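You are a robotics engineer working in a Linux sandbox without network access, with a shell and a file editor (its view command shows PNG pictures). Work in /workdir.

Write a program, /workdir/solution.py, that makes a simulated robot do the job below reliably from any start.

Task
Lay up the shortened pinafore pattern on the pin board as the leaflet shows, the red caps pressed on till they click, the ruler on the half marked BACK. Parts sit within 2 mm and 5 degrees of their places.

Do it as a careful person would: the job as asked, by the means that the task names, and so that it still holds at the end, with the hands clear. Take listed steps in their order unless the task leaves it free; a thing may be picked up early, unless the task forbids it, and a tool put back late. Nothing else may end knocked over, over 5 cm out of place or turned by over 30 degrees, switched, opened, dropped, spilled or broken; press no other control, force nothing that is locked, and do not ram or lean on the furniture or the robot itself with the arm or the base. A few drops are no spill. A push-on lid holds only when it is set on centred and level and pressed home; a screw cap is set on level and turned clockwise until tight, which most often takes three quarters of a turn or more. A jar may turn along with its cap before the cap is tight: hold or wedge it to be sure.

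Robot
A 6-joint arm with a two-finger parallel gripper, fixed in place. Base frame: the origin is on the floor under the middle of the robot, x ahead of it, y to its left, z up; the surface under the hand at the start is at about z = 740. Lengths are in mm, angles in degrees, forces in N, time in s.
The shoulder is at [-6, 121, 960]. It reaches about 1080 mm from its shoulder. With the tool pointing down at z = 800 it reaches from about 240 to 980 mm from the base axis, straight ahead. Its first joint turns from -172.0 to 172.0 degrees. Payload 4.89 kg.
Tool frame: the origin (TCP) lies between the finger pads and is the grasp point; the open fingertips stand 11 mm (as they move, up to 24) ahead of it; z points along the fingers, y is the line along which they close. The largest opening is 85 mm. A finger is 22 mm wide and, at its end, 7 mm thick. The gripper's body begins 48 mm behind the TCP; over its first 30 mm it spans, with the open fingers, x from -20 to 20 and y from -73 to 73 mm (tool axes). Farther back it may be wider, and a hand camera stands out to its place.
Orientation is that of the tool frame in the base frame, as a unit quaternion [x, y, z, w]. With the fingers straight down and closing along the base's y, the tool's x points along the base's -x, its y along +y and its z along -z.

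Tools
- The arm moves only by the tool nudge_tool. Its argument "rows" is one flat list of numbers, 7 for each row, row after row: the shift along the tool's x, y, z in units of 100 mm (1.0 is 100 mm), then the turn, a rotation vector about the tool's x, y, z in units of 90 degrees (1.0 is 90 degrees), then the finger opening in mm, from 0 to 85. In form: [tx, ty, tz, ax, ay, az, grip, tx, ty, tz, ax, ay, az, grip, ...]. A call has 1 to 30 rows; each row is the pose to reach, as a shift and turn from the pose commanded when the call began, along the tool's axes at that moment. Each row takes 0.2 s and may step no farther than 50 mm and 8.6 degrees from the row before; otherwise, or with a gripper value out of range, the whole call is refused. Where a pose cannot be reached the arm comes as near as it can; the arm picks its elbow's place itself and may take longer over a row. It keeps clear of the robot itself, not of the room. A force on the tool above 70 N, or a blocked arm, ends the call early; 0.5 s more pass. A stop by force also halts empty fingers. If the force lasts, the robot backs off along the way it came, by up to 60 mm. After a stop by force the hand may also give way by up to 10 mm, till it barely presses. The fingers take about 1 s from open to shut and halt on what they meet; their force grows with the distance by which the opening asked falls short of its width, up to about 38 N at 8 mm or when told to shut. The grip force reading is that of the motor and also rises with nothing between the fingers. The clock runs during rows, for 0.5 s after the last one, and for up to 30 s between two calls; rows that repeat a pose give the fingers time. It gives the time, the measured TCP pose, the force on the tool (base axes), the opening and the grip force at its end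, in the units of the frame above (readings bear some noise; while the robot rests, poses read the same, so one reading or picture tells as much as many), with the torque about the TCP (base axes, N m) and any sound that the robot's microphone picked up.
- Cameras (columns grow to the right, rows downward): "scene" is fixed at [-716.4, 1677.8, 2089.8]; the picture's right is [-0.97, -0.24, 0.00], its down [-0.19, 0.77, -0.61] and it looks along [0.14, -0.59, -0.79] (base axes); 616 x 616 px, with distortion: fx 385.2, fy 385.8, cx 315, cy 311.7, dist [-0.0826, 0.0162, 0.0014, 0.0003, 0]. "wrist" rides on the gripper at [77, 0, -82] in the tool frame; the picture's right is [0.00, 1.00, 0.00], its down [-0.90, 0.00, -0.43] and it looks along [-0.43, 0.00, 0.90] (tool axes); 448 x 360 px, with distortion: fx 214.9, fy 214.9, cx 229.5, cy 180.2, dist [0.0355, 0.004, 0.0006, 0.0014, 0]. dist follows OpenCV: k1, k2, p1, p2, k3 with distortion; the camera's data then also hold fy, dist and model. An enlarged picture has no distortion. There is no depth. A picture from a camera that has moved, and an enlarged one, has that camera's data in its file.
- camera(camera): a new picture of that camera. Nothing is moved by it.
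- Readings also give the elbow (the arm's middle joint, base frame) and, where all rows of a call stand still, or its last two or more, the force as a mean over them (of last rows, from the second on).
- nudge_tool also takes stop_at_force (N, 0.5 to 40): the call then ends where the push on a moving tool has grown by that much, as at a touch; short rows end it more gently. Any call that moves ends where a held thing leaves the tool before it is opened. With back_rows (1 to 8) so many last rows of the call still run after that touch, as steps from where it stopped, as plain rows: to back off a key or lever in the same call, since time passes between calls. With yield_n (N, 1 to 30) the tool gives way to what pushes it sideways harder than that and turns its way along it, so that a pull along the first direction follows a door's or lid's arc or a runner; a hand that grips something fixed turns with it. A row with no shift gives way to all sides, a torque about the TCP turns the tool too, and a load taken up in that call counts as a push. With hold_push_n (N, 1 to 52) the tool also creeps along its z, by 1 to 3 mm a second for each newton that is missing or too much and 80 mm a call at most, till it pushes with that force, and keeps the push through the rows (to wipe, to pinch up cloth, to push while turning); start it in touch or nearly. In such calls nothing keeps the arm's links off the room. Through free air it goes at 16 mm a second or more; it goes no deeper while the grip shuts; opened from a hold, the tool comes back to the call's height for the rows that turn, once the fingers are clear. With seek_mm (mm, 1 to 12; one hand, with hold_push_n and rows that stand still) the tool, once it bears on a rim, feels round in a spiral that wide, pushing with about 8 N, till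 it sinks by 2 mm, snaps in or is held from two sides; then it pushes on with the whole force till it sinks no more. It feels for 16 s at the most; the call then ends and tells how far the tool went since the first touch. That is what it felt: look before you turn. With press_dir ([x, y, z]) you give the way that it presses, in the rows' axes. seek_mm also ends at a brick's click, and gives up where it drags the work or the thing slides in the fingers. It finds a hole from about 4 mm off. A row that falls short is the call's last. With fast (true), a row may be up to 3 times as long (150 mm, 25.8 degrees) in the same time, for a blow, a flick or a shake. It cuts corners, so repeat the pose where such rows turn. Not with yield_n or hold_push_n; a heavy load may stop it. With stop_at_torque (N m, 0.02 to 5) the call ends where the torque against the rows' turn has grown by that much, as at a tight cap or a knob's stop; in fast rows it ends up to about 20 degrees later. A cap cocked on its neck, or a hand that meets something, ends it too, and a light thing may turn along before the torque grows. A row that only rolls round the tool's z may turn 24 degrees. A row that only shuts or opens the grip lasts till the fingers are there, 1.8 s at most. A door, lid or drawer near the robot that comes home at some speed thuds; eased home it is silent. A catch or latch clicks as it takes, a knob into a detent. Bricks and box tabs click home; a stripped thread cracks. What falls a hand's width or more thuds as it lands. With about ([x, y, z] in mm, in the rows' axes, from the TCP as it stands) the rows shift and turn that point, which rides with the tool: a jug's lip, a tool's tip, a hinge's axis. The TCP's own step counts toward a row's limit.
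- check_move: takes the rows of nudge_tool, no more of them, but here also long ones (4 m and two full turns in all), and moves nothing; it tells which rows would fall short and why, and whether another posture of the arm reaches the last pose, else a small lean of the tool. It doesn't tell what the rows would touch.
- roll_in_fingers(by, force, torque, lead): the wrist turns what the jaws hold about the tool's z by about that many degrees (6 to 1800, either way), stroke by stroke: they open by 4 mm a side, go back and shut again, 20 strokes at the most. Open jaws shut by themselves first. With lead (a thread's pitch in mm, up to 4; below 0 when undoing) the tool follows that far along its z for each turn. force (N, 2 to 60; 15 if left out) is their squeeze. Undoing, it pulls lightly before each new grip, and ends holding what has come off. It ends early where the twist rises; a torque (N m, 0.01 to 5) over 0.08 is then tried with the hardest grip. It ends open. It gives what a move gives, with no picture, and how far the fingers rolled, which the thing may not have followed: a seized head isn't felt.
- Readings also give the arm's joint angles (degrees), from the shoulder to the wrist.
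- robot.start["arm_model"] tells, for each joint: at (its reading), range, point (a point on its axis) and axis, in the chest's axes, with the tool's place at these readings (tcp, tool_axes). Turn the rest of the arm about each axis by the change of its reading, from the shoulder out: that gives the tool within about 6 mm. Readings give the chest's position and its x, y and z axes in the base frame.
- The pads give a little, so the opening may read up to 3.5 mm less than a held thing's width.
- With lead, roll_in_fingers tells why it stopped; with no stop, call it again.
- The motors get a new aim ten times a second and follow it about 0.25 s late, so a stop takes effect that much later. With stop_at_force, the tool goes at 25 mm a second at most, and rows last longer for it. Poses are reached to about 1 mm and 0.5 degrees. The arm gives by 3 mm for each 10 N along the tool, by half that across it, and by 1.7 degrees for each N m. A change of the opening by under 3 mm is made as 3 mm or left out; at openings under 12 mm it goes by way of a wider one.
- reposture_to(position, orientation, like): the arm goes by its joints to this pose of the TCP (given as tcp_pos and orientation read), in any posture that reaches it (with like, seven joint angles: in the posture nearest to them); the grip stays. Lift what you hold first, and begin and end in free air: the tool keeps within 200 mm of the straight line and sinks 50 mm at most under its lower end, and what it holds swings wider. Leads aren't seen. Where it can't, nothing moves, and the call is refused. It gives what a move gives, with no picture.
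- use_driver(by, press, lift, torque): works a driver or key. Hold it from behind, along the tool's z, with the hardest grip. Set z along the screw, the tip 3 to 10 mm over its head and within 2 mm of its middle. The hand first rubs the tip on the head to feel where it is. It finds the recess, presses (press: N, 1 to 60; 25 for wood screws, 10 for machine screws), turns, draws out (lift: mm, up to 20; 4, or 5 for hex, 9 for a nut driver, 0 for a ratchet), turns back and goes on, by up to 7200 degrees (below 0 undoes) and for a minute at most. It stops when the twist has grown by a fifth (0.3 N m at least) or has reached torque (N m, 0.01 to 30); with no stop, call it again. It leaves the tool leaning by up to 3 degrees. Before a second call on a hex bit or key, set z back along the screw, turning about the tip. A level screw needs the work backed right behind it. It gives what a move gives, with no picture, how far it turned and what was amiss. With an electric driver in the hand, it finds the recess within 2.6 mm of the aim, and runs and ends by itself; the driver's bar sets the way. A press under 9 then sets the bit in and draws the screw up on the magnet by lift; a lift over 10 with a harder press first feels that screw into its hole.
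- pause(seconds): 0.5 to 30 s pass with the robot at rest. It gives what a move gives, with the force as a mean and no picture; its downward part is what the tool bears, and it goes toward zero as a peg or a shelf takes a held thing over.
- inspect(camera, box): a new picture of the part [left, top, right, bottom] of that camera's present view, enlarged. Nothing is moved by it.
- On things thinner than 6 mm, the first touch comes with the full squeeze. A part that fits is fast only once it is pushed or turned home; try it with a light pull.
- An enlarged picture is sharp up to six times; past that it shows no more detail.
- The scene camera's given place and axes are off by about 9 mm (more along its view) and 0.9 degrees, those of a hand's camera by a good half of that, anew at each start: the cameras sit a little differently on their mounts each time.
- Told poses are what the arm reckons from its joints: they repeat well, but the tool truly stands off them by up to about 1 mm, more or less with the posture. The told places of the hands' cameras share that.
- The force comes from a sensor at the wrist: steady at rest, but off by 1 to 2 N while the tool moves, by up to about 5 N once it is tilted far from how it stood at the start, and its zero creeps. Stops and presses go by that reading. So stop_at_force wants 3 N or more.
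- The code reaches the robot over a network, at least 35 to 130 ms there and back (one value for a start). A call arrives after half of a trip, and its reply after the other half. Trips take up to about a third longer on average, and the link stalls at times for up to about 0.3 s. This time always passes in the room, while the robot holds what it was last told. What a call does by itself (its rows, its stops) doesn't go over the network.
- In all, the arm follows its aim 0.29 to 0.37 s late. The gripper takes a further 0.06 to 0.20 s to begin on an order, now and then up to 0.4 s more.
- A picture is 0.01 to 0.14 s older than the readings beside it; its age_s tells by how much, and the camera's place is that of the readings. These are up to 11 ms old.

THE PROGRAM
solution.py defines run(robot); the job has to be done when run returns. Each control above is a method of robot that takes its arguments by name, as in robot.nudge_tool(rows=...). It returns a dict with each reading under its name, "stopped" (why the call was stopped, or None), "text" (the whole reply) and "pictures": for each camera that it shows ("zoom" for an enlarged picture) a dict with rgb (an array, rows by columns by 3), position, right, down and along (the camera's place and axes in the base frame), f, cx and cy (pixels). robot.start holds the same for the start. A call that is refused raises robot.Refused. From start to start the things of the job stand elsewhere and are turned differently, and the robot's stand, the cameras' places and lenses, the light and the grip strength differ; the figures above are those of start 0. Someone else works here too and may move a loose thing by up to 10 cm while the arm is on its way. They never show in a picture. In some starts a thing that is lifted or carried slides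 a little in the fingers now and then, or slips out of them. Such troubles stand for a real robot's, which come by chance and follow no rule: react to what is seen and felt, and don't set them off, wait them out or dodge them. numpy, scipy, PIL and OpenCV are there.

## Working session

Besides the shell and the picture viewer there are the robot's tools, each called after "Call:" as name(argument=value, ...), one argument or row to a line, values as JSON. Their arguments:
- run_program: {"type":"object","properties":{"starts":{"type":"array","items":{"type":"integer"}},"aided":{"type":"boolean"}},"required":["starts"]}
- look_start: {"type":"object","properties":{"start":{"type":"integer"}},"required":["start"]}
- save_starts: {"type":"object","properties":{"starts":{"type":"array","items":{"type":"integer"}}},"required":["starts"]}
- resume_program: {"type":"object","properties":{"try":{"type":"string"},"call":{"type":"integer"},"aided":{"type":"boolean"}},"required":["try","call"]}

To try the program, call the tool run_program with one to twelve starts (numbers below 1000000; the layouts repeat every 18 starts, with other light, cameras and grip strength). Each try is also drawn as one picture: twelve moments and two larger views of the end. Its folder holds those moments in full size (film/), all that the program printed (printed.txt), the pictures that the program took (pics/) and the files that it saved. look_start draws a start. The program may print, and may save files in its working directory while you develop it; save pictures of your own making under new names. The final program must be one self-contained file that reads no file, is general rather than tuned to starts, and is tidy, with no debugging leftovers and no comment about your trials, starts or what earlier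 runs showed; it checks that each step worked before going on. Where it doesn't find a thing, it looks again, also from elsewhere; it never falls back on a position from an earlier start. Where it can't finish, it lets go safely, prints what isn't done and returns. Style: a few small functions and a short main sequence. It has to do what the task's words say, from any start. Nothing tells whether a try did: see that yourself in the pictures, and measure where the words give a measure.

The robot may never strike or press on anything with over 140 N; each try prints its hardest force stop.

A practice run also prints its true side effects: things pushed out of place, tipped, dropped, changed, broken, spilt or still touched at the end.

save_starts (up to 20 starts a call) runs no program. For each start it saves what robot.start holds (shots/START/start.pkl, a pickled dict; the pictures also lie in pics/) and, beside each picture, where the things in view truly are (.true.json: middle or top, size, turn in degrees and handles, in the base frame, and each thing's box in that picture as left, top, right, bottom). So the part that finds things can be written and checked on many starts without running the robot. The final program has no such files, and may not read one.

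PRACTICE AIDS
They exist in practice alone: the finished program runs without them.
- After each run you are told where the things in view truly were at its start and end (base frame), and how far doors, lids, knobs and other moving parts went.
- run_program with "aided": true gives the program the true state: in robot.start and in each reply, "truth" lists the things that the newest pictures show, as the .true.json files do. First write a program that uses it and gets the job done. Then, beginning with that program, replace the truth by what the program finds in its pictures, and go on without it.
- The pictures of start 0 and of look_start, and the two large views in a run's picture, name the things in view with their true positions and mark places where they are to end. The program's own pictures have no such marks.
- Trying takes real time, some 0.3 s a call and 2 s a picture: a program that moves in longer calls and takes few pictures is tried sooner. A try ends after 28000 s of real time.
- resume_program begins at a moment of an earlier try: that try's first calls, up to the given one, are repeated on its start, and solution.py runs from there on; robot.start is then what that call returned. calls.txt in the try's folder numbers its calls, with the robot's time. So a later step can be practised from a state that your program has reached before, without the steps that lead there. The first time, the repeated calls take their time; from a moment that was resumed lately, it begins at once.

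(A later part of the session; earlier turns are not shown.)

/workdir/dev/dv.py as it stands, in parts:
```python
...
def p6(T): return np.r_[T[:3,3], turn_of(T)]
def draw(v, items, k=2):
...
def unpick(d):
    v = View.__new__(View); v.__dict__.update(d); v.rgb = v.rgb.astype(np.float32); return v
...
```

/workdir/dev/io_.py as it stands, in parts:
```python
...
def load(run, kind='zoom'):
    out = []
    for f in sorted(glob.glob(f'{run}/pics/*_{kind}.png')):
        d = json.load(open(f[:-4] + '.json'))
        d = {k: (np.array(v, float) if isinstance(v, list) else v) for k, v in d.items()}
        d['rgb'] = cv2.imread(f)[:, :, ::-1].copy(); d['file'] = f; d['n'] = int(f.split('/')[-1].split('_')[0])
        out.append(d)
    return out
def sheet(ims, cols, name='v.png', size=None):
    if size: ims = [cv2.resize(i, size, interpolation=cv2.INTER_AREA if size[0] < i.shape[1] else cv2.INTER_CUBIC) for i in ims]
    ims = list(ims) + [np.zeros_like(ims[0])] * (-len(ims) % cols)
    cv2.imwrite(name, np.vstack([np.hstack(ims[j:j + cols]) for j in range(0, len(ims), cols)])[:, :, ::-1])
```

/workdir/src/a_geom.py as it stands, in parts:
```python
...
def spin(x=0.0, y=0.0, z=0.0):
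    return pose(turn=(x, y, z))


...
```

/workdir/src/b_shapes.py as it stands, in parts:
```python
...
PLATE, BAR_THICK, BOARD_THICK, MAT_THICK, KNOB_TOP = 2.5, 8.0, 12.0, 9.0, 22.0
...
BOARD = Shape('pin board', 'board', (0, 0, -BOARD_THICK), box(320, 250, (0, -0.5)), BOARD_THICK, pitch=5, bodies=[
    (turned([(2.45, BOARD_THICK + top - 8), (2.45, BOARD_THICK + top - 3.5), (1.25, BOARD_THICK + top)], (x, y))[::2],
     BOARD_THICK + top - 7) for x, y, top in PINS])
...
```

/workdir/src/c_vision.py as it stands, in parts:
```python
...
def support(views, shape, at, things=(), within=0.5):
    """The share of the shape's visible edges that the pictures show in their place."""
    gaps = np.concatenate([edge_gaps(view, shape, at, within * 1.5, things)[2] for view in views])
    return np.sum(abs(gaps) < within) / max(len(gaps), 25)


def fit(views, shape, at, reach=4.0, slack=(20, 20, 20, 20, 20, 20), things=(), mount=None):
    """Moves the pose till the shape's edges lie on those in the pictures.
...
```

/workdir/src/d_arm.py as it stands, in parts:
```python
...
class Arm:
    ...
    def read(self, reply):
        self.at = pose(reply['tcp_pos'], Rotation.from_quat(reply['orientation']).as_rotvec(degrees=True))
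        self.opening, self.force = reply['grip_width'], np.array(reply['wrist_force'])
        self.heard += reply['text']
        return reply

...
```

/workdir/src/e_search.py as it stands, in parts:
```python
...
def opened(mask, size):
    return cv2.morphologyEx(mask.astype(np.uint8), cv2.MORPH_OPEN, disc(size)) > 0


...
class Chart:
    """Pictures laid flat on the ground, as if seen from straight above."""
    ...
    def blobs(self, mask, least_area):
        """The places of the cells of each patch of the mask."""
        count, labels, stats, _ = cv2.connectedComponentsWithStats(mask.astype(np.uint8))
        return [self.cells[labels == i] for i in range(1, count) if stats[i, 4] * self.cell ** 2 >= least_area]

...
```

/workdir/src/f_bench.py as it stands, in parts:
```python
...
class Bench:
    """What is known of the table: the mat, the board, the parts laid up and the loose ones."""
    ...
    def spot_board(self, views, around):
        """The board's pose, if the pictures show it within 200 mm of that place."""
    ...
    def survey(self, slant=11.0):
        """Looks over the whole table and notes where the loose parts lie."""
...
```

Call:
run_program(
  starts=[3,4,5,6,7,8,9,10],
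  aided=true,
)

```text
start 3: the program ran to its end; ended at 113 s after 90 calls; force stops 0; side effects: none; picture: runs/012_start3/film.png
truly, at the start (base frame, mm): pin board middle [695.0, 210.0, 767.0], turned -90.0 degrees; back bodice template middle [761.0, -22.0, 760.0], turned -94.0 degrees; back skirt template middle [579.0, -25.0, 760.0], turned 96.0 degrees; back side strip middle [753.0, -95.0, 760.0], turned -112.0 degrees; joining bar middle [421.0, -181.0, 744.0], turned -156.0 degrees; front bodice template middle [761.0, 443.0, 760.0], turned -86.0 degrees; front skirt template middle [500.0, 466.0, 757.0], turned -88.0 degrees; front side strip middle [821.0, 592.0, 760.0], turned 171.0 degrees; joining bar middle [523.0, 567.0, 753.0], turned -72.0 degrees; seam ruler middle [755.0, -158.0, 760.0], turned -90.0 degrees; press cap middle [584.0, -235.0, 749.0], turned -62.0 degrees; press cap middle [384.0, 0.0, 749.0], turned 174.0 degrees
truly, at the end (base frame, mm): pin board middle [695.0, 210.0, 767.0], turned -90.0 degrees; back skirt template middle [579.0, -25.0, 760.0], turned 96.0 degrees; front bodice template middle [761.0, 443.0, 760.0], turned -86.0 degrees; front skirt template middle [500.0, 466.0, 757.0], turned -88.0 degrees; front side strip middle [821.0, 592.0, 760.0], turned 171.0 degrees; joining bar middle [523.0, 567.0, 753.0], turned -72.0 degrees
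board [695.6 210.1 749.6] [-1.700e-01  8.000e-02 -9.013e+01] mount [ 2.1  6.1 -0.7] [ 0.15 -0.22  0.41] 0.83

start 4: the program ran to its end; ended at 111 s after 90 calls; force stops 0; side effects: none; picture: runs/012_start4/film.png
truly, at the start (base frame, mm): pin board middle [645.0, 410.0, 767.0], turned -90.0 degrees; back bodice template middle [711.0, 178.0, 760.0], turned -94.0 degrees; back skirt template middle [568.0, -83.0, 751.0], turned 18.0 degrees; back side strip middle [703.0, 105.0, 760.0], turned -112.0 degrees; joining bar middle [534.0, 50.0, 753.0], turned 31.0 degrees; front bodice template middle [710.0, 643.0, 760.0], turned -86.0 degrees; front skirt template middle [552.0, 657.0, 760.0], turned -93.0 degrees; front side strip middle [723.0, 805.0, 760.0], turned -108.0 degrees; joining bar middle [368.0, 664.0, 744.0], turned -17.0 degrees; seam ruler middle [705.0, 42.0, 760.0], turned -90.0 degrees; press cap middle [423.0, 61.0, 749.0], turned -153.0 degrees; press cap middle [455.0, 136.0, 748.0], turned -85.0 degrees; pattern work board middle [635.0, 410.0, 744.0], turned -90.0 degrees
truly, at the end (base frame, mm): pin board middle [645.0, 410.0, 767.0], turned -90.0 degrees; back bodice template middle [711.0, 178.0, 760.0], turned -94.0 degrees; back skirt template middle [568.0, -83.0, 751.0], turned 18.0 degrees; front bodice template middle [710.0, 643.0, 760.0], turned -86.0 degrees; front skirt template middle [552.0, 657.0, 760.0], turned -93.0 degrees; front side strip middle [723.0, 805.0, 760.0], turned -108.0 degrees; joining bar middle [368.0, 664.0, 744.0], turned -17.0 degrees; goods board middle [535.0, 830.0, 504.0], turned -90.0 degrees; pattern work board middle [635.0, 410.0, 744.0], turned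 -90.0 degrees
board [645.5 410.8 749. ] [-3.000e-02  1.700e-01 -9.015e+01] mount [ 0.4 -2.2  3.4] [-0.43  0.25  0.16] 0.77

start 5: the program ran to its end; ended at 128 s after 108 calls; force stops 0; side effects: none; picture: runs/012_start5/film.png
truly, at the start (base frame, mm): pin board middle [745.0, 310.0, 767.0], turned -90.0 degrees; back bodice template middle [811.0, 78.0, 760.0], turned -94.0 degrees; back skirt template middle [481.0, 85.0, 751.0], turned -87.0 degrees; back side strip middle [803.0, 4.0, 760.0], turned -112.0 degrees; joining bar middle [660.0, 48.0, 753.0], turned -172.0 degrees; front bodice template middle [811.0, 542.0, 760.0], turned -86.0 degrees; front skirt template middle [653.0, 557.0, 760.0], turned -93.0 degrees; front side strip middle [851.0, 690.0, 760.0], turned 127.0 degrees; joining bar middle [570.0, 721.0, 749.0], turned -97.0 degrees; seam ruler middle [805.0, -58.0, 760.0], turned -90.0 degrees; press cap middle [594.0, 653.0, 758.0], turned 19.0 degrees; press cap middle [714.0, 724.0, 749.0], turned -27.0 degrees
truly, at the end (base frame, mm): pin board middle [745.0, 310.0, 767.0], turned -90.0 degrees; back skirt template middle [481.0, 85.0, 751.0], turned -87.0 degrees; back side strip middle [803.0, 4.0, 760.0], turned -112.0 degrees; front bodice template middle [811.0, 542.0, 760.0], turned -86.0 degrees; front skirt template middle [653.0, 557.0, 760.0], turned -93.0 degrees; front side strip middle [851.0, 690.0, 760.0], turned 127.0 degrees; joining bar middle [570.0, 721.0, 749.0], turned -97.0 degrees; seam ruler middle [805.0, -58.0, 760.0], turned -90.0 degrees; press cap middle [714.0, 724.0, 749.0], turned -27.0 degrees
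board [745.2 310.  749.4] [ -0.11   0.24 -89.72] mount [-0.2  4.8 -1.6] [ 0.36 -0.01 -0.08] 0.79

start 6: the program ran to its end; ended at 94 s after 78 calls; force stops 0; side effects: none; picture: runs/012_start6/film.png
truly, at the start (base frame, mm): pin board middle [645.0, 260.0, 767.0], turned -90.0 degrees; back bodice template middle [711.0, 28.0, 760.0], turned -94.0 degrees; back skirt template middle [434.0, -69.0, 756.0], turned 103.0 degrees; back side strip middle [703.0, -46.0, 760.0], turned -112.0 degrees; joining bar middle [434.0, -212.0, 744.0], turned 27.0 degrees; front bodice template middle [711.0, 492.0, 760.0], turned -86.0 degrees; front skirt template middle [553.0, 507.0, 760.0], turned -93.0 degrees; front side strip middle [752.0, 629.0, 760.0], turned 143.0 degrees; joining bar middle [397.0, 565.0, 744.0], turned 169.0 degrees; seam ruler middle [705.0, -108.0, 760.0], turned -90.0 degrees; press cap middle [578.0, -219.0, 749.0], turned -37.0 degrees; press cap middle [556.0, 33.0, 758.0], turned 156.0 degrees; pattern work board middle [635.0, 260.0, 744.0], turned -90.0 degrees
truly, at the end (base frame, mm): pin board middle [645.0, 260.0, 767.0], turned -90.0 degrees; back bodice template middle [711.0, 28.0, 760.0], turned -94.0 degrees; back skirt template middle [434.0, -69.0, 756.0], turned 103.0 degrees; back side strip middle [703.0, -46.0, 760.0], turned -112.0 degrees; joining bar middle [434.0, -212.0, 744.0], turned 27.0 degrees; front bodice template middle [711.0, 492.0, 760.0], turned -86.0 degrees; front skirt template middle [553.0, 507.0, 760.0], turned -93.0 degrees; front side strip middle [752.0, 629.0, 760.0], turned 143.0 degrees; joining bar middle [397.0, 565.0, 744.0], turned 169.0 degrees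; seam ruler middle [705.0, -108.0, 760.0], turned -90.0 degrees; press cap middle [578.0, -219.0, 749.0], turned -37.0 degrees; press cap middle [556.0, 33.0, 758.0], turned 156.0 degrees; pattern work board middle [635.0, 260.0, 744.0], turned -90.0 degrees; packing tool board middle [535.0, -110.0, 504.0], turned -90.0 degrees; brown carton back bottom flap middle [426.0, 185.0, 511.0], turned to 0.0 degrees (shut 90.0, open 0.0)
truly, parts that move: brown carton back bottom flap turns from 90 (shut) to 0 (open) degrees: 0 at the start, 0 to 0 on the way, 0 at the end
board [645.7 260.4 749.5] [ 3.000e-02  1.600e-01 -9.071e+01] mount [-0.7  4.5 -2.3] [ 0.48 -0.29  0.49] 0.81

start 7: the program ran to its end; ended at 115 s after 90 calls; force stops 0; side effects: none; picture: runs/012_start7/film.png
truly, at the start (base frame, mm): pin board middle [695.0, 310.0, 767.0], turned -90.0 degrees; back bodice template middle [761.0, 78.0, 760.0], turned -94.0 degrees; back skirt template middle [582.0, -184.0, 751.0], turned 171.0 degrees; back side strip middle [753.0, 4.0, 760.0], turned -112.0 degrees; joining bar middle [464.0, -38.0, 744.0], turned 24.0 degrees; front bodice template middle [761.0, 542.0, 760.0], turned -86.0 degrees; front skirt template middle [504.0, 695.0, 757.0], turned -64.0 degrees; front side strip middle [753.0, 615.0, 760.0], turned -68.0 degrees; joining bar middle [451.0, 535.0, 744.0], turned 21.0 degrees; seam ruler middle [755.0, -58.0, 760.0], turned -90.0 degrees; press cap middle [594.0, -23.0, 758.0], turned 100.0 degrees; press cap middle [514.0, 599.0, 749.0], turned -105.0 degrees; press cap middle [658.0, 720.0, 748.0], turned 0.0 degrees
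truly, at the end (base frame, mm): pin board middle [695.0, 310.0, 767.0], turned -90.0 degrees; back skirt template middle [582.0, -184.0, 751.0], turned 171.0 degrees; back side strip middle [753.0, 4.0, 760.0], turned -112.0 degrees; front bodice template middle [761.0, 542.0, 760.0], turned -86.0 degrees; front skirt template middle [504.0, 695.0, 757.0], turned -64.0 degrees; front side strip middle [753.0, 615.0, 760.0], turned -68.0 degrees; joining bar middle [451.0, 535.0, 744.0], turned 21.0 degrees; seam ruler middle [755.0, -58.0, 760.0], turned -90.0 degrees; press cap middle [658.0, 720.0, 748.0], turned 0.0 degrees
board [695.7 311.1 750.1] [ 6.000e-02 -1.000e-01 -9.007e+01] mount [ 3.3  0.8 -4.1] [ 0.62 -0.84  0.84] 0.75

start 8: the program ran to its end; ended at 112 s after 90 calls; force stops 0; side effects: none; picture: runs/012_start8/film.png
truly, at the start (base frame, mm): pin board middle [645.0, 310.0, 767.0], turned -90.0 degrees; back bodice template middle [711.0, 78.0, 760.0], turned -94.0 degrees; back skirt template middle [429.0, 68.0, 756.0], turned -43.0 degrees; back side strip middle [703.0, 5.0, 760.0], turned -112.0 degrees; joining bar middle [381.0, -41.0, 744.0], turned -91.0 degrees; front bodice template middle [711.0, 543.0, 760.0], turned -86.0 degrees; front skirt template middle [552.0, 557.0, 760.0], turned -93.0 degrees; front side strip middle [696.0, 695.0, 760.0], turned -26.0 degrees; joining bar middle [404.0, 698.0, 744.0], turned -170.0 degrees; seam ruler middle [740.0, -104.0, 755.0], turned -87.0 degrees; press cap middle [464.0, -47.0, 748.0], turned -87.0 degrees; press cap middle [383.0, -108.0, 749.0], turned 4.0 degrees; pattern work board middle [635.0, 310.0, 744.0], turned -90.0 degrees
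truly, at the end (base frame, mm): pin board middle [645.0, 310.0, 767.0], turned -90.0 degrees; back bodice template middle [711.0, 78.0, 760.0], turned -94.0 degrees; back skirt template middle [429.0, 68.0, 756.0], turned -43.0 degrees; back side strip middle [703.0, 5.0, 760.0], turned -112.0 degrees; joining bar middle [381.0, -41.0, 744.0], turned -91.0 degrees; front bodice template middle [711.0, 543.0, 760.0], turned -86.0 degrees; front skirt template middle [552.0, 557.0, 760.0], turned -93.0 degrees; front side strip middle [696.0, 695.0, 760.0], turned -26.0 degrees; joining bar middle [404.0, 698.0, 744.0], turned -170.0 degrees; seam ruler middle [740.0, -104.0, 755.0], turned -87.0 degrees; press cap middle [464.0, -47.0, 748.0], turned -87.0 degrees; pattern work board middle [635.0, 310.0, 744.0], turned -90.0 degrees
board [644.4 310.7 748.2] [ -0.18   0.18 -90.18] mount [-0.6 -1.5 -9.3] [-0.01 -0.12  0.28] 0.87

start 9: the program ran to its end; ended at 100 s after 84 calls; force stops 0; side effects: none; picture: runs/012_start9/film.png
truly, at the start (base frame, mm): pin board middle [695.0, 260.0, 767.0], turned -90.0 degrees; back bodice template middle [761.0, 28.0, 760.0], turned -94.0 degrees; back skirt template middle [569.0, -5.0, 760.0], turned -80.0 degrees; back side strip middle [753.0, -45.0, 760.0], turned -112.0 degrees; joining bar middle [453.0, -160.0, 744.0], turned 66.0 degrees; front bodice template middle [761.0, 493.0, 760.0], turned -86.0 degrees; front skirt template middle [602.0, 507.0, 760.0], turned -93.0 degrees; front side strip middle [753.0, 566.0, 760.0], turned -68.0 degrees; joining bar middle [506.0, 516.0, 749.0], turned 97.0 degrees; seam ruler middle [756.0, -147.0, 758.0], turned 83.0 degrees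; press cap middle [461.0, 54.0, 749.0], turned 128.0 degrees; press cap middle [580.0, -136.0, 758.0], turned -162.0 degrees; pattern work board middle [685.0, 260.0, 744.0], turned -90.0 degrees
truly, at the end (base frame, mm): pin board middle [695.0, 260.0, 767.0], turned -90.0 degrees; back bodice template middle [761.0, 28.0, 760.0], turned -94.0 degrees; back skirt template middle [569.0, -5.0, 760.0], turned -80.0 degrees; back side strip middle [753.0, -45.0, 760.0], turned -112.0 degrees; joining bar middle [453.0, -160.0, 744.0], turned 66.0 degrees; front bodice template middle [761.0, 493.0, 760.0], turned -86.0 degrees; front skirt template middle [602.0, 507.0, 760.0], turned -93.0 degrees; front side strip middle [753.0, 566.0, 760.0], turned -68.0 degrees; joining bar middle [506.0, 516.0, 749.0], turned 97.0 degrees; seam ruler middle [756.0, -147.0, 758.0], turned 83.0 degrees; press cap middle [396.0, 595.0, 749.0], turned 57.0 degrees; press cap middle [651.0, 668.0, 749.0], turned -151.0 degrees; goods board middle [585.0, 680.0, 504.0], turned -90.0 degrees; pattern work board middle [685.0, 260.0, 744.0], turned -90.0 degrees
board [695.4 259.6 748.8] [ -0.12   0.13 -89.96] mount [0.9 0.4 1.7] [-0.08 -0.23  0.61] 0.83

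start 10: the program ran to its end; ended at 87 s after 78 calls; force stops 0; side effects: none; picture: runs/012_start10/film.png
truly, at the start (base frame, mm): pin board middle [645.0, 310.0, 767.0], turned -90.0 degrees; back bodice template middle [711.0, 78.0, 760.0], turned -94.0 degrees; back skirt template middle [505.0, 51.0, 760.0], turned 143.0 degrees; back side strip middle [703.0, 5.0, 760.0], turned -112.0 degrees; front bodice template middle [711.0, 543.0, 760.0], turned -86.0 degrees; front skirt template middle [552.0, 557.0, 760.0], turned -93.0 degrees; front side strip middle [669.0, 718.0, 759.0], turned -7.0 degrees; joining bar middle [457.0, 758.0, 744.0], turned -4.0 degrees; seam ruler middle [705.0, -58.0, 760.0], turned -90.0 degrees; press cap middle [483.0, 552.0, 758.0], turned -119.0 degrees; pattern work board middle [635.0, 310.0, 744.0], turned -90.0 degrees
truly, at the end (base frame, mm): pin board middle [645.0, 310.0, 767.0], turned -90.0 degrees; back bodice template middle [711.0, 78.0, 760.0], turned -94.0 degrees; back skirt template middle [505.0, 51.0, 760.0], turned 143.0 degrees; back side strip middle [703.0, 5.0, 760.0], turned -112.0 degrees; front bodice template middle [711.0, 543.0, 760.0], turned -86.0 degrees; front skirt template middle [552.0, 557.0, 760.0], turned -93.0 degrees; front side strip middle [669.0, 718.0, 759.0], turned -7.0 degrees; joining bar middle [457.0, 758.0, 744.0], turned -4.0 degrees; seam ruler middle [705.0, -58.0, 760.0], turned -90.0 degrees
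board [644.6 310.1 749.6] [ -0.2    0.12 -90.14] mount [ 1.3  3.3 -8.9] [ 0.32  0.24 -0.33] 0.87
```

Call:
run_program(
  starts=[11,12,13,14,15,16,17],
  aided=true,
)

```text
start 11: the program ran to its end; ended at 97 s after 78 calls; force stops 0; side effects: none; picture: runs/013_start11/film.png
truly, at the start (base frame, mm): pin board middle [645.0, 410.0, 767.0], turned -90.0 degrees; back bodice template middle [711.0, 178.0, 760.0], turned -94.0 degrees; back skirt template middle [553.0, 163.0, 760.0], turned -87.0 degrees; back side strip middle [703.0, 104.0, 760.0], turned -112.0 degrees; joining bar middle [420.0, 158.0, 744.0], turned 102.0 degrees; front bodice template middle [711.0, 642.0, 760.0], turned -86.0 degrees; front skirt template middle [520.0, 680.0, 760.0], turned -93.0 degrees; front side strip middle [781.0, 781.0, 760.0], turned -149.0 degrees; joining bar middle [406.0, 839.0, 744.0], turned 37.0 degrees; seam ruler middle [705.0, 42.0, 760.0], turned -90.0 degrees; press cap middle [558.0, -84.0, 749.0], turned -147.0 degrees; press cap middle [359.0, 169.0, 749.0], turned 81.0 degrees; press cap middle [392.0, 665.0, 749.0], turned -102.0 degrees; press cap middle [590.0, 758.0, 758.0], turned 70.0 degrees
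truly, at the end (base frame, mm): pin board middle [645.0, 410.0, 767.0], turned -90.0 degrees; back bodice template middle [711.0, 178.0, 760.0], turned -94.0 degrees; back skirt template middle [553.0, 163.0, 760.0], turned -87.0 degrees; back side strip middle [703.0, 104.0, 760.0], turned -112.0 degrees; joining bar middle [420.0, 158.0, 744.0], turned 102.0 degrees; front bodice template middle [711.0, 642.0, 760.0], turned -86.0 degrees; front skirt template middle [520.0, 680.0, 760.0], turned -93.0 degrees; front side strip middle [781.0, 781.0, 760.0], turned -149.0 degrees; joining bar middle [406.0, 839.0, 744.0], turned 37.0 degrees; seam ruler middle [705.0, 42.0, 760.0], turned -90.0 degrees; goods board middle [535.0, 830.0, 504.0], turned -90.0 degrees; pattern work board middle [635.0, 410.0, 744.0], turned -90.0 degrees; pattern leaflet middle [909.0, 416.0, 873.0], turned -90.0 degrees
board [645.9 409.8 749.5] [-5.00e-02  1.00e-02 -9.01e+01] mount [-3.8 -1.2  2.8] [-0.16 -0.02  0.46] 0.68

start 12: the program ran to its end; ended at 93 s after 84 calls; force stops 0; side effects: none; picture: runs/013_start12/film.png
truly, at the start (base frame, mm): pin board middle [645.0, 410.0, 767.0], turned -90.0 degrees; back bodice template middle [711.0, 178.0, 760.0], turned -94.0 degrees; back skirt template middle [470.0, 181.0, 760.0], turned -175.0 degrees; back side strip middle [703.0, 104.0, 760.0], turned -112.0 degrees; joining bar middle [531.0, -60.0, 744.0], turned 152.0 degrees; front bodice template middle [711.0, 642.0, 760.0], turned -86.0 degrees; front skirt template middle [541.0, 649.0, 760.0], turned -168.0 degrees; front side strip middle [703.0, 715.0, 760.0], turned -68.0 degrees; joining bar middle [395.0, 806.0, 744.0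], turned 144.0 degrees; seam ruler middle [705.0, 42.0, 760.0], turned -90.0 degrees; press cap middle [566.0, 157.0, 758.0], turned 172.0 degrees; press cap middle [566.0, 121.0, 758.0], turned -156.0 degrees; press cap middle [375.0, 647.0, 749.0], turned 53.0 degrees
truly, at the end (base frame, mm): pin board middle [645.0, 410.0, 767.0], turned -90.0 degrees; back skirt template middle [470.0, 181.0, 760.0], turned -175.0 degrees; front bodice template middle [711.0, 642.0, 760.0], turned -86.0 degrees; front skirt template middle [541.0, 649.0, 760.0], turned -168.0 degrees; front side strip middle [703.0, 715.0, 760.0], turned -68.0 degrees; joining bar middle [395.0, 806.0, 744.0], turned 144.0 degrees; press cap middle [655.0, 820.0, 749.0], turned -154.0 degrees; pattern work board middle [635.0, 410.0, 744.0], turned -90.0 degrees
board [644.9 409.6 749.1] [ -0.11   0.13 -89.73] mount [-4.1 -2.8  1.4] [ 0.59 -0.28 -0.12] 0.83

start 13: the program ran to its end; ended at 114 s after 90 calls; force stops 0; side effects: none; picture: runs/013_start13/film.png
truly, at the start (base frame, mm): pin board middle [645.0, 260.0, 767.0], turned -90.0 degrees; back bodice template middle [711.0, 28.0, 760.0], turned -94.0 degrees; back skirt template middle [439.0, 42.0, 756.0], turned 90.0 degrees; back side strip middle [703.0, -45.0, 760.0], turned -112.0 degrees; joining bar middle [477.0, -120.0, 753.0], turned -112.0 degrees; front bodice template middle [711.0, 493.0, 760.0], turned -86.0 degrees; front skirt template middle [552.0, 507.0, 760.0], turned -93.0 degrees; front side strip middle [725.0, 623.0, 760.0], turned 63.0 degrees; joining bar middle [469.0, 631.0, 751.0], turned 32.0 degrees; seam ruler middle [617.0, -154.0, 751.0], turned 89.0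 degrees; press cap middle [546.0, 19.0, 758.0], turned 82.0 degrees; pattern work board middle [635.0, 260.0, 744.0], turned -90.0 degrees
truly, at the end (base frame, mm): pin board middle [645.0, 260.0, 767.0], turned -90.0 degrees; back bodice template middle [711.0, 28.0, 760.0], turned -94.0 degrees; back skirt template middle [439.0, 42.0, 756.0], turned 90.0 degrees; back side strip middle [703.0, -45.0, 760.0], turned -112.0 degrees; front bodice template middle [711.0, 493.0, 760.0], turned -86.0 degrees; front skirt template middle [552.0, 507.0, 760.0], turned -93.0 degrees; front side strip middle [725.0, 623.0, 760.0], turned 63.0 degrees; joining bar middle [469.0, 631.0, 751.0], turned 32.0 degrees; seam ruler middle [617.0, -154.0, 751.0], turned 89.0 degrees; press cap middle [596.0, 643.0, 758.0], turned -118.0 degrees; goods board middle [535.0, 680.0, 504.0], turned -90.0 degrees
truly, parts that move: brown carton back bottom flap turns from 90 (shut) to 0 (open) degrees: 0 at the start, 0 to 0 on the way, 0 at the end; brown carton front bottom flap turns from 90 (shut) to 0 (open) degrees: 0 at the start, 0 to 0 on the way, 0 at the end; brown carton left bottom flap turns from 90 (shut) to 0 (open) degrees: 0 at the start, 0 to 0 on the way, 0 at the end
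board [645.8 259.9 749.5] [ -0.11   0.13 -89.95] mount [ 3.3 -1.7  4.3] [-0.19  0.17 -0.41] 0.77

start 14: the program ran to its end; ended at 107 s after 90 calls; force stops 0; side effects: none; picture: runs/013_start14/film.png
truly, at the start (base frame, mm): pin board middle [631.0, 312.0, 767.0], turned -92.0 degrees; back bodice template middle [687.0, 77.0, 760.0], turned -96.0 degrees; back skirt template middle [366.0, 76.0, 751.0], turned -89.0 degrees; back side strip middle [677.0, 5.0, 760.0], turned -114.0 degrees; joining bar middle [485.0, -65.0, 753.0], turned -143.0 degrees; front bodice template middle [707.0, 542.0, 760.0], turned -88.0 degrees; front skirt template middle [453.0, 551.0, 757.0], turned -90.0 degrees; front side strip middle [695.0, 702.0, 760.0], turned 18.0 degrees; joining bar middle [346.0, 598.0, 744.0], turned -32.0 degrees; seam ruler middle [676.0, -58.0, 760.0], turned -92.0 degrees; press cap middle [563.0, -177.0, 749.0], turned -166.0 degrees; press cap middle [447.0, -133.0, 749.0], turned 133.0 degrees; pattern work board middle [621.0, 313.0, 744.0], turned -92.0 degrees
truly, at the end (base frame, mm): pin board middle [631.0, 312.0, 767.0], turned -92.0 degrees; back bodice template middle [687.0, 77.0, 760.0], turned -96.0 degrees; back skirt template middle [366.0, 76.0, 751.0], turned -89.0 degrees; back side strip middle [677.0, 5.0, 760.0], turned -114.0 degrees; front skirt template middle [453.0, 551.0, 757.0], turned -90.0 degrees; front side strip middle [695.0, 702.0, 760.0], turned 18.0 degrees; joining bar middle [346.0, 598.0, 744.0], turned -32.0 degrees; seam ruler middle [676.0, -58.0, 760.0], turned -92.0 degrees; press cap middle [549.0, 728.0, 748.0], turned 171.0 degrees
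board [631.4 311.7 749.1] [-4.000e-02  9.000e-02 -9.231e+01] mount [ 3.  -4.1 -4.6] [0.32 0.37 0.28] 0.81

start 15: the program ran to its end; ended at 88 s after 78 calls; force stops 0; side effects: none; picture: runs/013_start15/film.png
truly, at the start (base frame, mm): pin board middle [645.0, 310.0, 767.0], turned -90.0 degrees; back bodice template middle [711.0, 78.0, 760.0], turned -94.0 degrees; back skirt template middle [469.0, 78.0, 760.0], turned -161.0 degrees; back side strip middle [703.0, 4.0, 760.0], turned -112.0 degrees; joining bar middle [560.0, -148.0, 744.0], turned 14.0 degrees; front bodice template middle [711.0, 542.0, 760.0], turned -86.0 degrees; front skirt template middle [553.0, 557.0, 760.0], turned -93.0 degrees; front side strip middle [745.0, 680.0, 760.0], turned -136.0 degrees; joining bar middle [415.0, 521.0, 744.0], turned 92.0 degrees; seam ruler middle [705.0, -58.0, 760.0], turned -90.0 degrees; press cap middle [354.0, 21.0, 749.0], turned -162.0 degrees; press cap middle [378.0, 64.0, 749.0], turned 95.0 degrees; press cap middle [623.0, 643.0, 758.0], turned 55.0 degrees; pattern work board middle [635.0, 310.0, 744.0], turned -90.0 degrees
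truly, at the end (base frame, mm): pin board middle [645.0, 310.0, 767.0], turned -90.0 degrees; back bodice template middle [711.0, 78.0, 760.0], turned -94.0 degrees; back skirt template middle [469.0, 78.0, 760.0], turned -161.0 degrees; back side strip middle [703.0, 4.0, 760.0], turned -112.0 degrees; front bodice template middle [711.0, 542.0, 760.0], turned -86.0 degrees; front skirt template middle [553.0, 557.0, 760.0], turned -93.0 degrees; front side strip middle [745.0, 680.0, 760.0], turned -136.0 degrees; joining bar middle [415.0, 521.0, 744.0], turned 92.0 degrees; seam ruler middle [705.0, -58.0, 760.0], turned -90.0 degrees; goods board middle [535.0, 730.0, 504.0], turned -90.0 degrees; pattern work board middle [635.0, 310.0, 744.0], turned -90.0 degrees
board [645.  310.8 749.5] [ -0.15   0.23 -89.84] mount [ 3.5  2.6 -0.5] [ 0.18 -0.32  0.18] 0.89

start 16: the program crashed; ended at 193 s after 133 calls; force stops 0; side effects: pressed on wallx- with the arm or base; picture: runs/013_start16/film.png
truly, at the start (base frame, mm): pin board middle [645.0, 410.0, 767.0], turned -90.0 degrees; back bodice template middle [711.0, 178.0, 760.0], turned -94.0 degrees; back skirt template middle [553.0, 163.0, 760.0], turned -87.0 degrees; back side strip middle [703.0, 104.0, 760.0], turned -112.0 degrees; joining bar middle [525.0, -76.0, 744.0], turned -75.0 degrees; front bodice template middle [711.0, 642.0, 760.0], turned -86.0 degrees; front skirt template middle [553.0, 657.0, 760.0], turned -93.0 degrees; front side strip middle [703.0, 715.0, 760.0], turned -68.0 degrees; joining bar middle [325.0, 698.0, 744.0], turned -172.0 degrees; seam ruler middle [705.0, 42.0, 760.0], turned -90.0 degrees; press cap middle [448.0, 45.0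, 749.0], turned -17.0 degrees
truly, at the end (base frame, mm): pin board middle [645.0, 410.0, 767.0], turned -90.0 degrees; back bodice template middle [711.0, 178.0, 760.0], turned -94.0 degrees; back skirt template middle [553.0, 163.0, 760.0], turned -87.0 degrees; back side strip middle [703.0, 104.0, 760.0], turned -112.0 degrees; joining bar middle [525.0, -76.0, 744.0], turned -75.0 degrees; front bodice template middle [711.0, 642.0, 760.0], turned -86.0 degrees; front skirt template middle [553.0, 657.0, 760.0], turned -93.0 degrees; front side strip middle [703.0, 715.0, 760.0], turned -68.0 degrees; joining bar middle [325.0, 698.0, 744.0], turned -172.0 degrees; seam ruler middle [705.0, 42.0, 760.0], turned -90.0 degrees; press cap middle [448.0, 45.0, 749.0], turned -17.0 degrees
Traceback (most recent call last):
  File "solution.py", line 649, in run
    b.find_board(); out['ncal'] = len(allv)
    ~~~~~~~~~~~~^^
  File "solution.py", line 564, in find_board
    view = self.view_of((*target, self.table), 600, 450)
  File "solution.py", line 548, in view_of
    self.arm.travel(tool, self.table + 100)
    ~~~~~~~~~~~~~~~^^^^^^^^^^^^^^^^^^^^^^^^
  File "solution.py", line 393, in travel
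    raise Trouble('the hand did not get to its place')
<run_path>.Trouble: the hand did not get to its place

start 17: the program ran to its end; ended at 107 s after 90 calls; force stops 0; side effects: none; picture: runs/013_start17/film.png
truly, at the start (base frame, mm): pin board middle [645.0, 360.0, 767.0], turned -90.0 degrees; back bodice template middle [711.0, 128.0, 760.0], turned -94.0 degrees; back skirt template middle [393.0, 104.0, 751.0], turned 178.0 degrees; back side strip middle [703.0, 55.0, 760.0], turned -112.0 degrees; joining bar middle [429.0, -42.0, 744.0], turned 11.0 degrees; front bodice template middle [711.0, 593.0, 760.0], turned -86.0 degrees; front skirt template middle [424.0, 577.0, 755.0], turned 70.0 degrees; front side strip middle [735.0, 702.0, 760.0], turned -91.0 degrees; joining bar middle [529.0, 639.0, 753.0], turned 160.0 degrees; seam ruler middle [705.0, -8.0, 760.0], turned -90.0 degrees; press cap middle [512.0, -82.0, 749.0], turned -133.0 degrees; press cap middle [573.0, 149.0, 758.0], turned -131.0 degrees
truly, at the end (base frame, mm): pin board middle [645.0, 360.0, 767.0], turned -90.0 degrees; back bodice template middle [711.0, 128.0, 760.0], turned -94.0 degrees; back skirt template middle [393.0, 104.0, 751.0], turned 178.0 degrees; back side strip middle [703.0, 55.0, 760.0], turned -112.0 degrees; front bodice template middle [711.0, 593.0, 760.0], turned -86.0 degrees; front skirt template middle [424.0, 577.0, 755.0], turned 70.0 degrees; front side strip middle [735.0, 702.0, 760.0], turned -91.0 degrees; joining bar middle [529.0, 639.0, 753.0], turned 160.0 degrees; press cap middle [635.0, 699.0, 758.0], turned -13.0 degrees; goods board middle [535.0, 780.0, 504.0], turned -90.0 degrees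; pattern work board middle [635.0, 360.0, 744.0], turned -90.0 degrees
truly, parts that move: brown carton back bottom flap turns from 90 (shut) to 0 (open) degrees: 0 at the start, 0 to 0 on the way, 0 at the end; brown carton front bottom flap turns from 90 (shut) to 0 (open) degrees: 0 at the start, 0 to 0 on the way, 0 at the end; brown carton left bottom flap turns from 90 (shut) to 0 (open) degrees: 0 at the start, 0 to 0 on the way, 0 at the end
board [644.9 360.  749.5] [ 1.000e-02  1.000e-01 -8.965e+01] mount [-2.6 -1.  -9. ] [ 0.29 -0.13 -0.34] 0.82
```

```bash
cd /workdir && cat runs/013_start16/calls.txt | cut -c1-220 | awk 'NR<=20 || NR>110'; ls runs/013_start16 runs/013_start16/pics | head -80
```

```text
1 2.5 s nudge_tool
2 3.6 s pause
3 3.7 s inspect
4 6.2 s nudge_tool
5 7.3 s pause
6 7.4 s inspect
7 9.1 s nudge_tool
8 10.2 s pause
9 10.2 s inspect
10 12.9 s nudge_tool
11 14.0 s pause
12 14.1 s inspect
13 17.3 s nudge_tool
14 18.3 s pause
15 18.4 s inspect
16 21.8 s nudge_tool
17 22.9 s pause
18 23.0 s inspect
19 26.3 s nudge_tool
20 27.4 s pause
111 157.3 s inspect
112 159.1 s nudge_tool
113 160.1 s pause
114 160.2 s inspect
115 163.1 s nudge_tool
116 164.2 s pause
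117 164.2 s inspect
118 167.4 s nudge_tool
119 168.5 s pause
120 168.6 s inspect
121 172.0 s nudge_tool
122 173.1 s pause
123 173.2 s inspect
124 176.5 s nudge_tool
125 177.6 s pause
126 177.6 s inspect
127 180.9 s nudge_tool
128 181.9 s pause
129 182.0 s inspect
130 185.1 s nudge_tool
131 186.2 s pause
132 186.2 s inspect
133 192.9 s nudge_tool
runs/013_start16:
calls.txt
film
film.png
pics
printed.txt
solution.py
survey.pkl

runs/013_start16/pics:
000_scene.json
000_scene.png
000_wrist.json
000_wrist.png
003_zoom.json
003_zoom.png
007_zoom.json
007_zoom.png
010_zoom.json
010_zoom.png
014_zoom.json
014_zoom.png
018_zoom.json
018_zoom.png
021_zoom.json
021_zoom.png
025_zoom.json
025_zoom.png
029_zoom.json
029_zoom.png
032_zoom.json
032_zoom.png
036_zoom.json
036_zoom.png
039_zoom.json
039_zoom.png
043_zoom.json
043_zoom.png
047_zoom.json
047_zoom.png
051_zoom.json
051_zoom.png
054_zoom.json
054_zoom.png
058_zoom.json
058_zoom.png
062_zoom.json
062_zoom.png
065_zoom.json
065_zoom.png
069_zoom.json
069_zoom.png
073_zoom.json
073_zoom.png
076_zoom.json
076_zoom.png
080_zoom.json
080_zoom.png
083_zoom.json
083_zoom.png
087_zoom.json
087_zoom.png
090_zoom.json
090_zoom.png
094_zoom.json
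094_zoom.png
098_zoom.json
098_zoom.png
101_zoom.json
101_zoom.png
105_zoom.json
105_zoom.png
108_zoom.json
108_zoom.png
112_zoom.json
112_zoom.png
115_zoom.json
115_zoom.png
119_zoom.json
119_zoom.png
```

View /workdir/runs/013_start16/film.png

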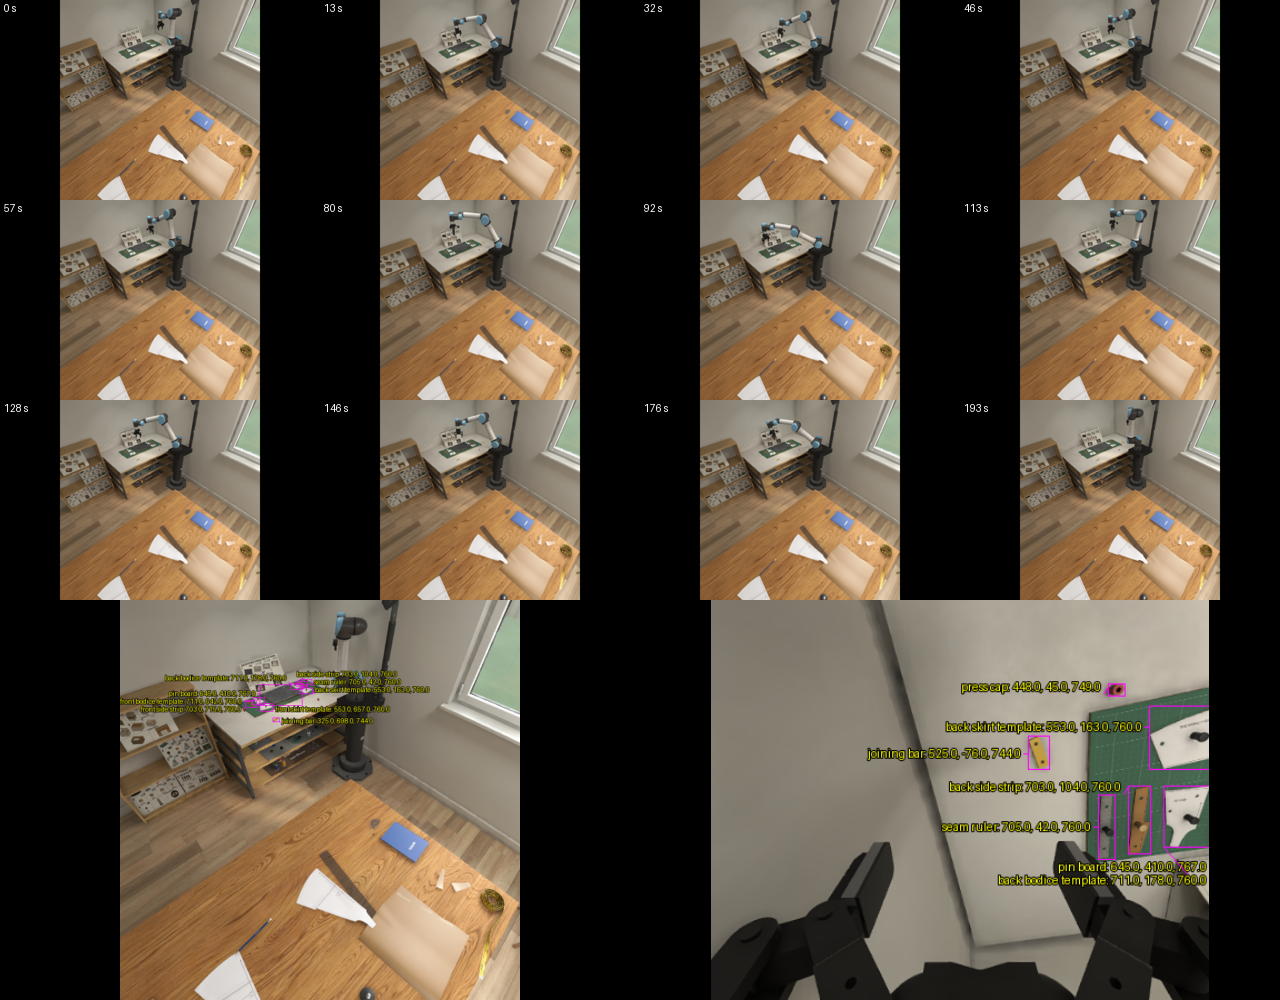

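```bash
cd /workdir && cat > dev/t4.py <<'EOF'
exec(open('/workdir/dev/dv.py').read())
d = pickle.load(open('runs/013_start16/survey.pkl','rb'))
V = [unpick(v) for v in d['views']]
print(len(V))
class A: pass
arm = A(); arm.mount = np.eye(4)
b = Bench(arm)
for v in V: v.camera = v.told
target=(650,300); view=V[0]
chart = Chart([view], target, (500, 600), lambda xy: np.full(len(xy), b.table + MAT_THICK), 3.0)
green = chart.blobs(opened(chart.marks['mat'], 3), 8000)
b.board = b.spot_board([view], np.vstack(green).mean(axis=0))
print(p6(b.board))
views=[]
for view in V[1:9]:
    view.camera = view.told@arm.mount
    views.append(view)
    if len(views) == 1:
        ways = [fit(views, BOARD, b.board @ spin(z=half), 10, (10, 10, 10, 1, 1, 3)) for half in (0, 180)]
        print([support(views, BOARD, at, within=0.8) for at in ways])
        b.board = max(ways, key=lambda at: support(views, BOARD, at, within=0.8))
    else:
        b.board = fit(views, BOARD, b.board, 7, (10, 10, 10, 0.5, 0.5, 3), mount=arm.mount)
    print(p6(b.board), p6(arm.mount), support(views,BOARD,b.board))
sheet([draw(v,[(BOARD,b.board)],1) for v in V[:9]],3,'v.png')
EOF
python3 dev/t4.py; sed -n 1,40p dev/io_.py
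```

```text
44
[644.83 406.08 749.17  -0.08   0.18  90.33]
[np.float64(0.30788804071246817), np.float64(0.5386740331491713)]
[646.8  409.19 745.15   0.68  -0.76 -89.54] [0. 0. 0. 0. 0. 0.] 0.4558011049723757
[643.58 406.94 747.83   0.71  -0.64 -90.58] [-1.03  2.55 -5.78  0.99 -0.34  1.37] 0.4706616729088639
[645.93 407.54 747.21   0.86  -1.08 -91.19] [-6.93  5.33 -4.52  1.23  0.18  1.88] 0.4381107491856677
[645.66 409.34 747.18   1.09  -1.47 -90.59] [-8.07  7.29 -5.96  1.46  0.65  1.51] 0.4273937856689918
[645.98 410.09 746.38   1.43  -1.91 -89.95] [-6.69  8.05 -6.4   1.57  0.63  0.83] 0.4522738630684658
[646.46 409.66 747.57   1.78  -2.6  -89.63] [-4.25  8.1  -7.76  1.35  0.23  0.18] 0.46454662655779977
[646.54 409.44 747.98   2.14  -2.8  -89.33] [-3.06  7.11 -8.29  1.1   0.06 -0.27] 0.47577092511013214
[646.37 409.62 747.82   2.27  -2.88 -88.87] [-2.62  6.25 -8.17  0.99  0.12 -0.71] 0.46734628862695127
import json, glob, cv2, numpy as np
def load(run, kind='zoom'):
    out = []
    for f in sorted(glob.glob(f'{run}/pics/*_{kind}.png')):
        d = json.load(open(f[:-4] + '.json'))
        d = {k: (np.array(v, float) if isinstance(v, list) else v) for k, v in d.items()}
        d['rgb'] = cv2.imread(f)[:, :, ::-1].copy(); d['file'] = f; d['n'] = int(f.split('/')[-1].split('_')[0])
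        out.append(d)
    return out
def sheet(ims, cols, name='v.png', size=None):
    if size: ims = [cv2.resize(i, size, interpolation=cv2.INTER_AREA if size[0] < i.shape[1] else cv2.INTER_CUBIC) for i in ims]
    ims = list(ims) + [np.zeros_like(ims[0])] * (-len(ims) % cols)
    cv2.imwrite(name, np.vstack([np.hstack(ims[j:j + cols]) for j in range(0, len(ims), cols)])[:, :, ::-1])
```

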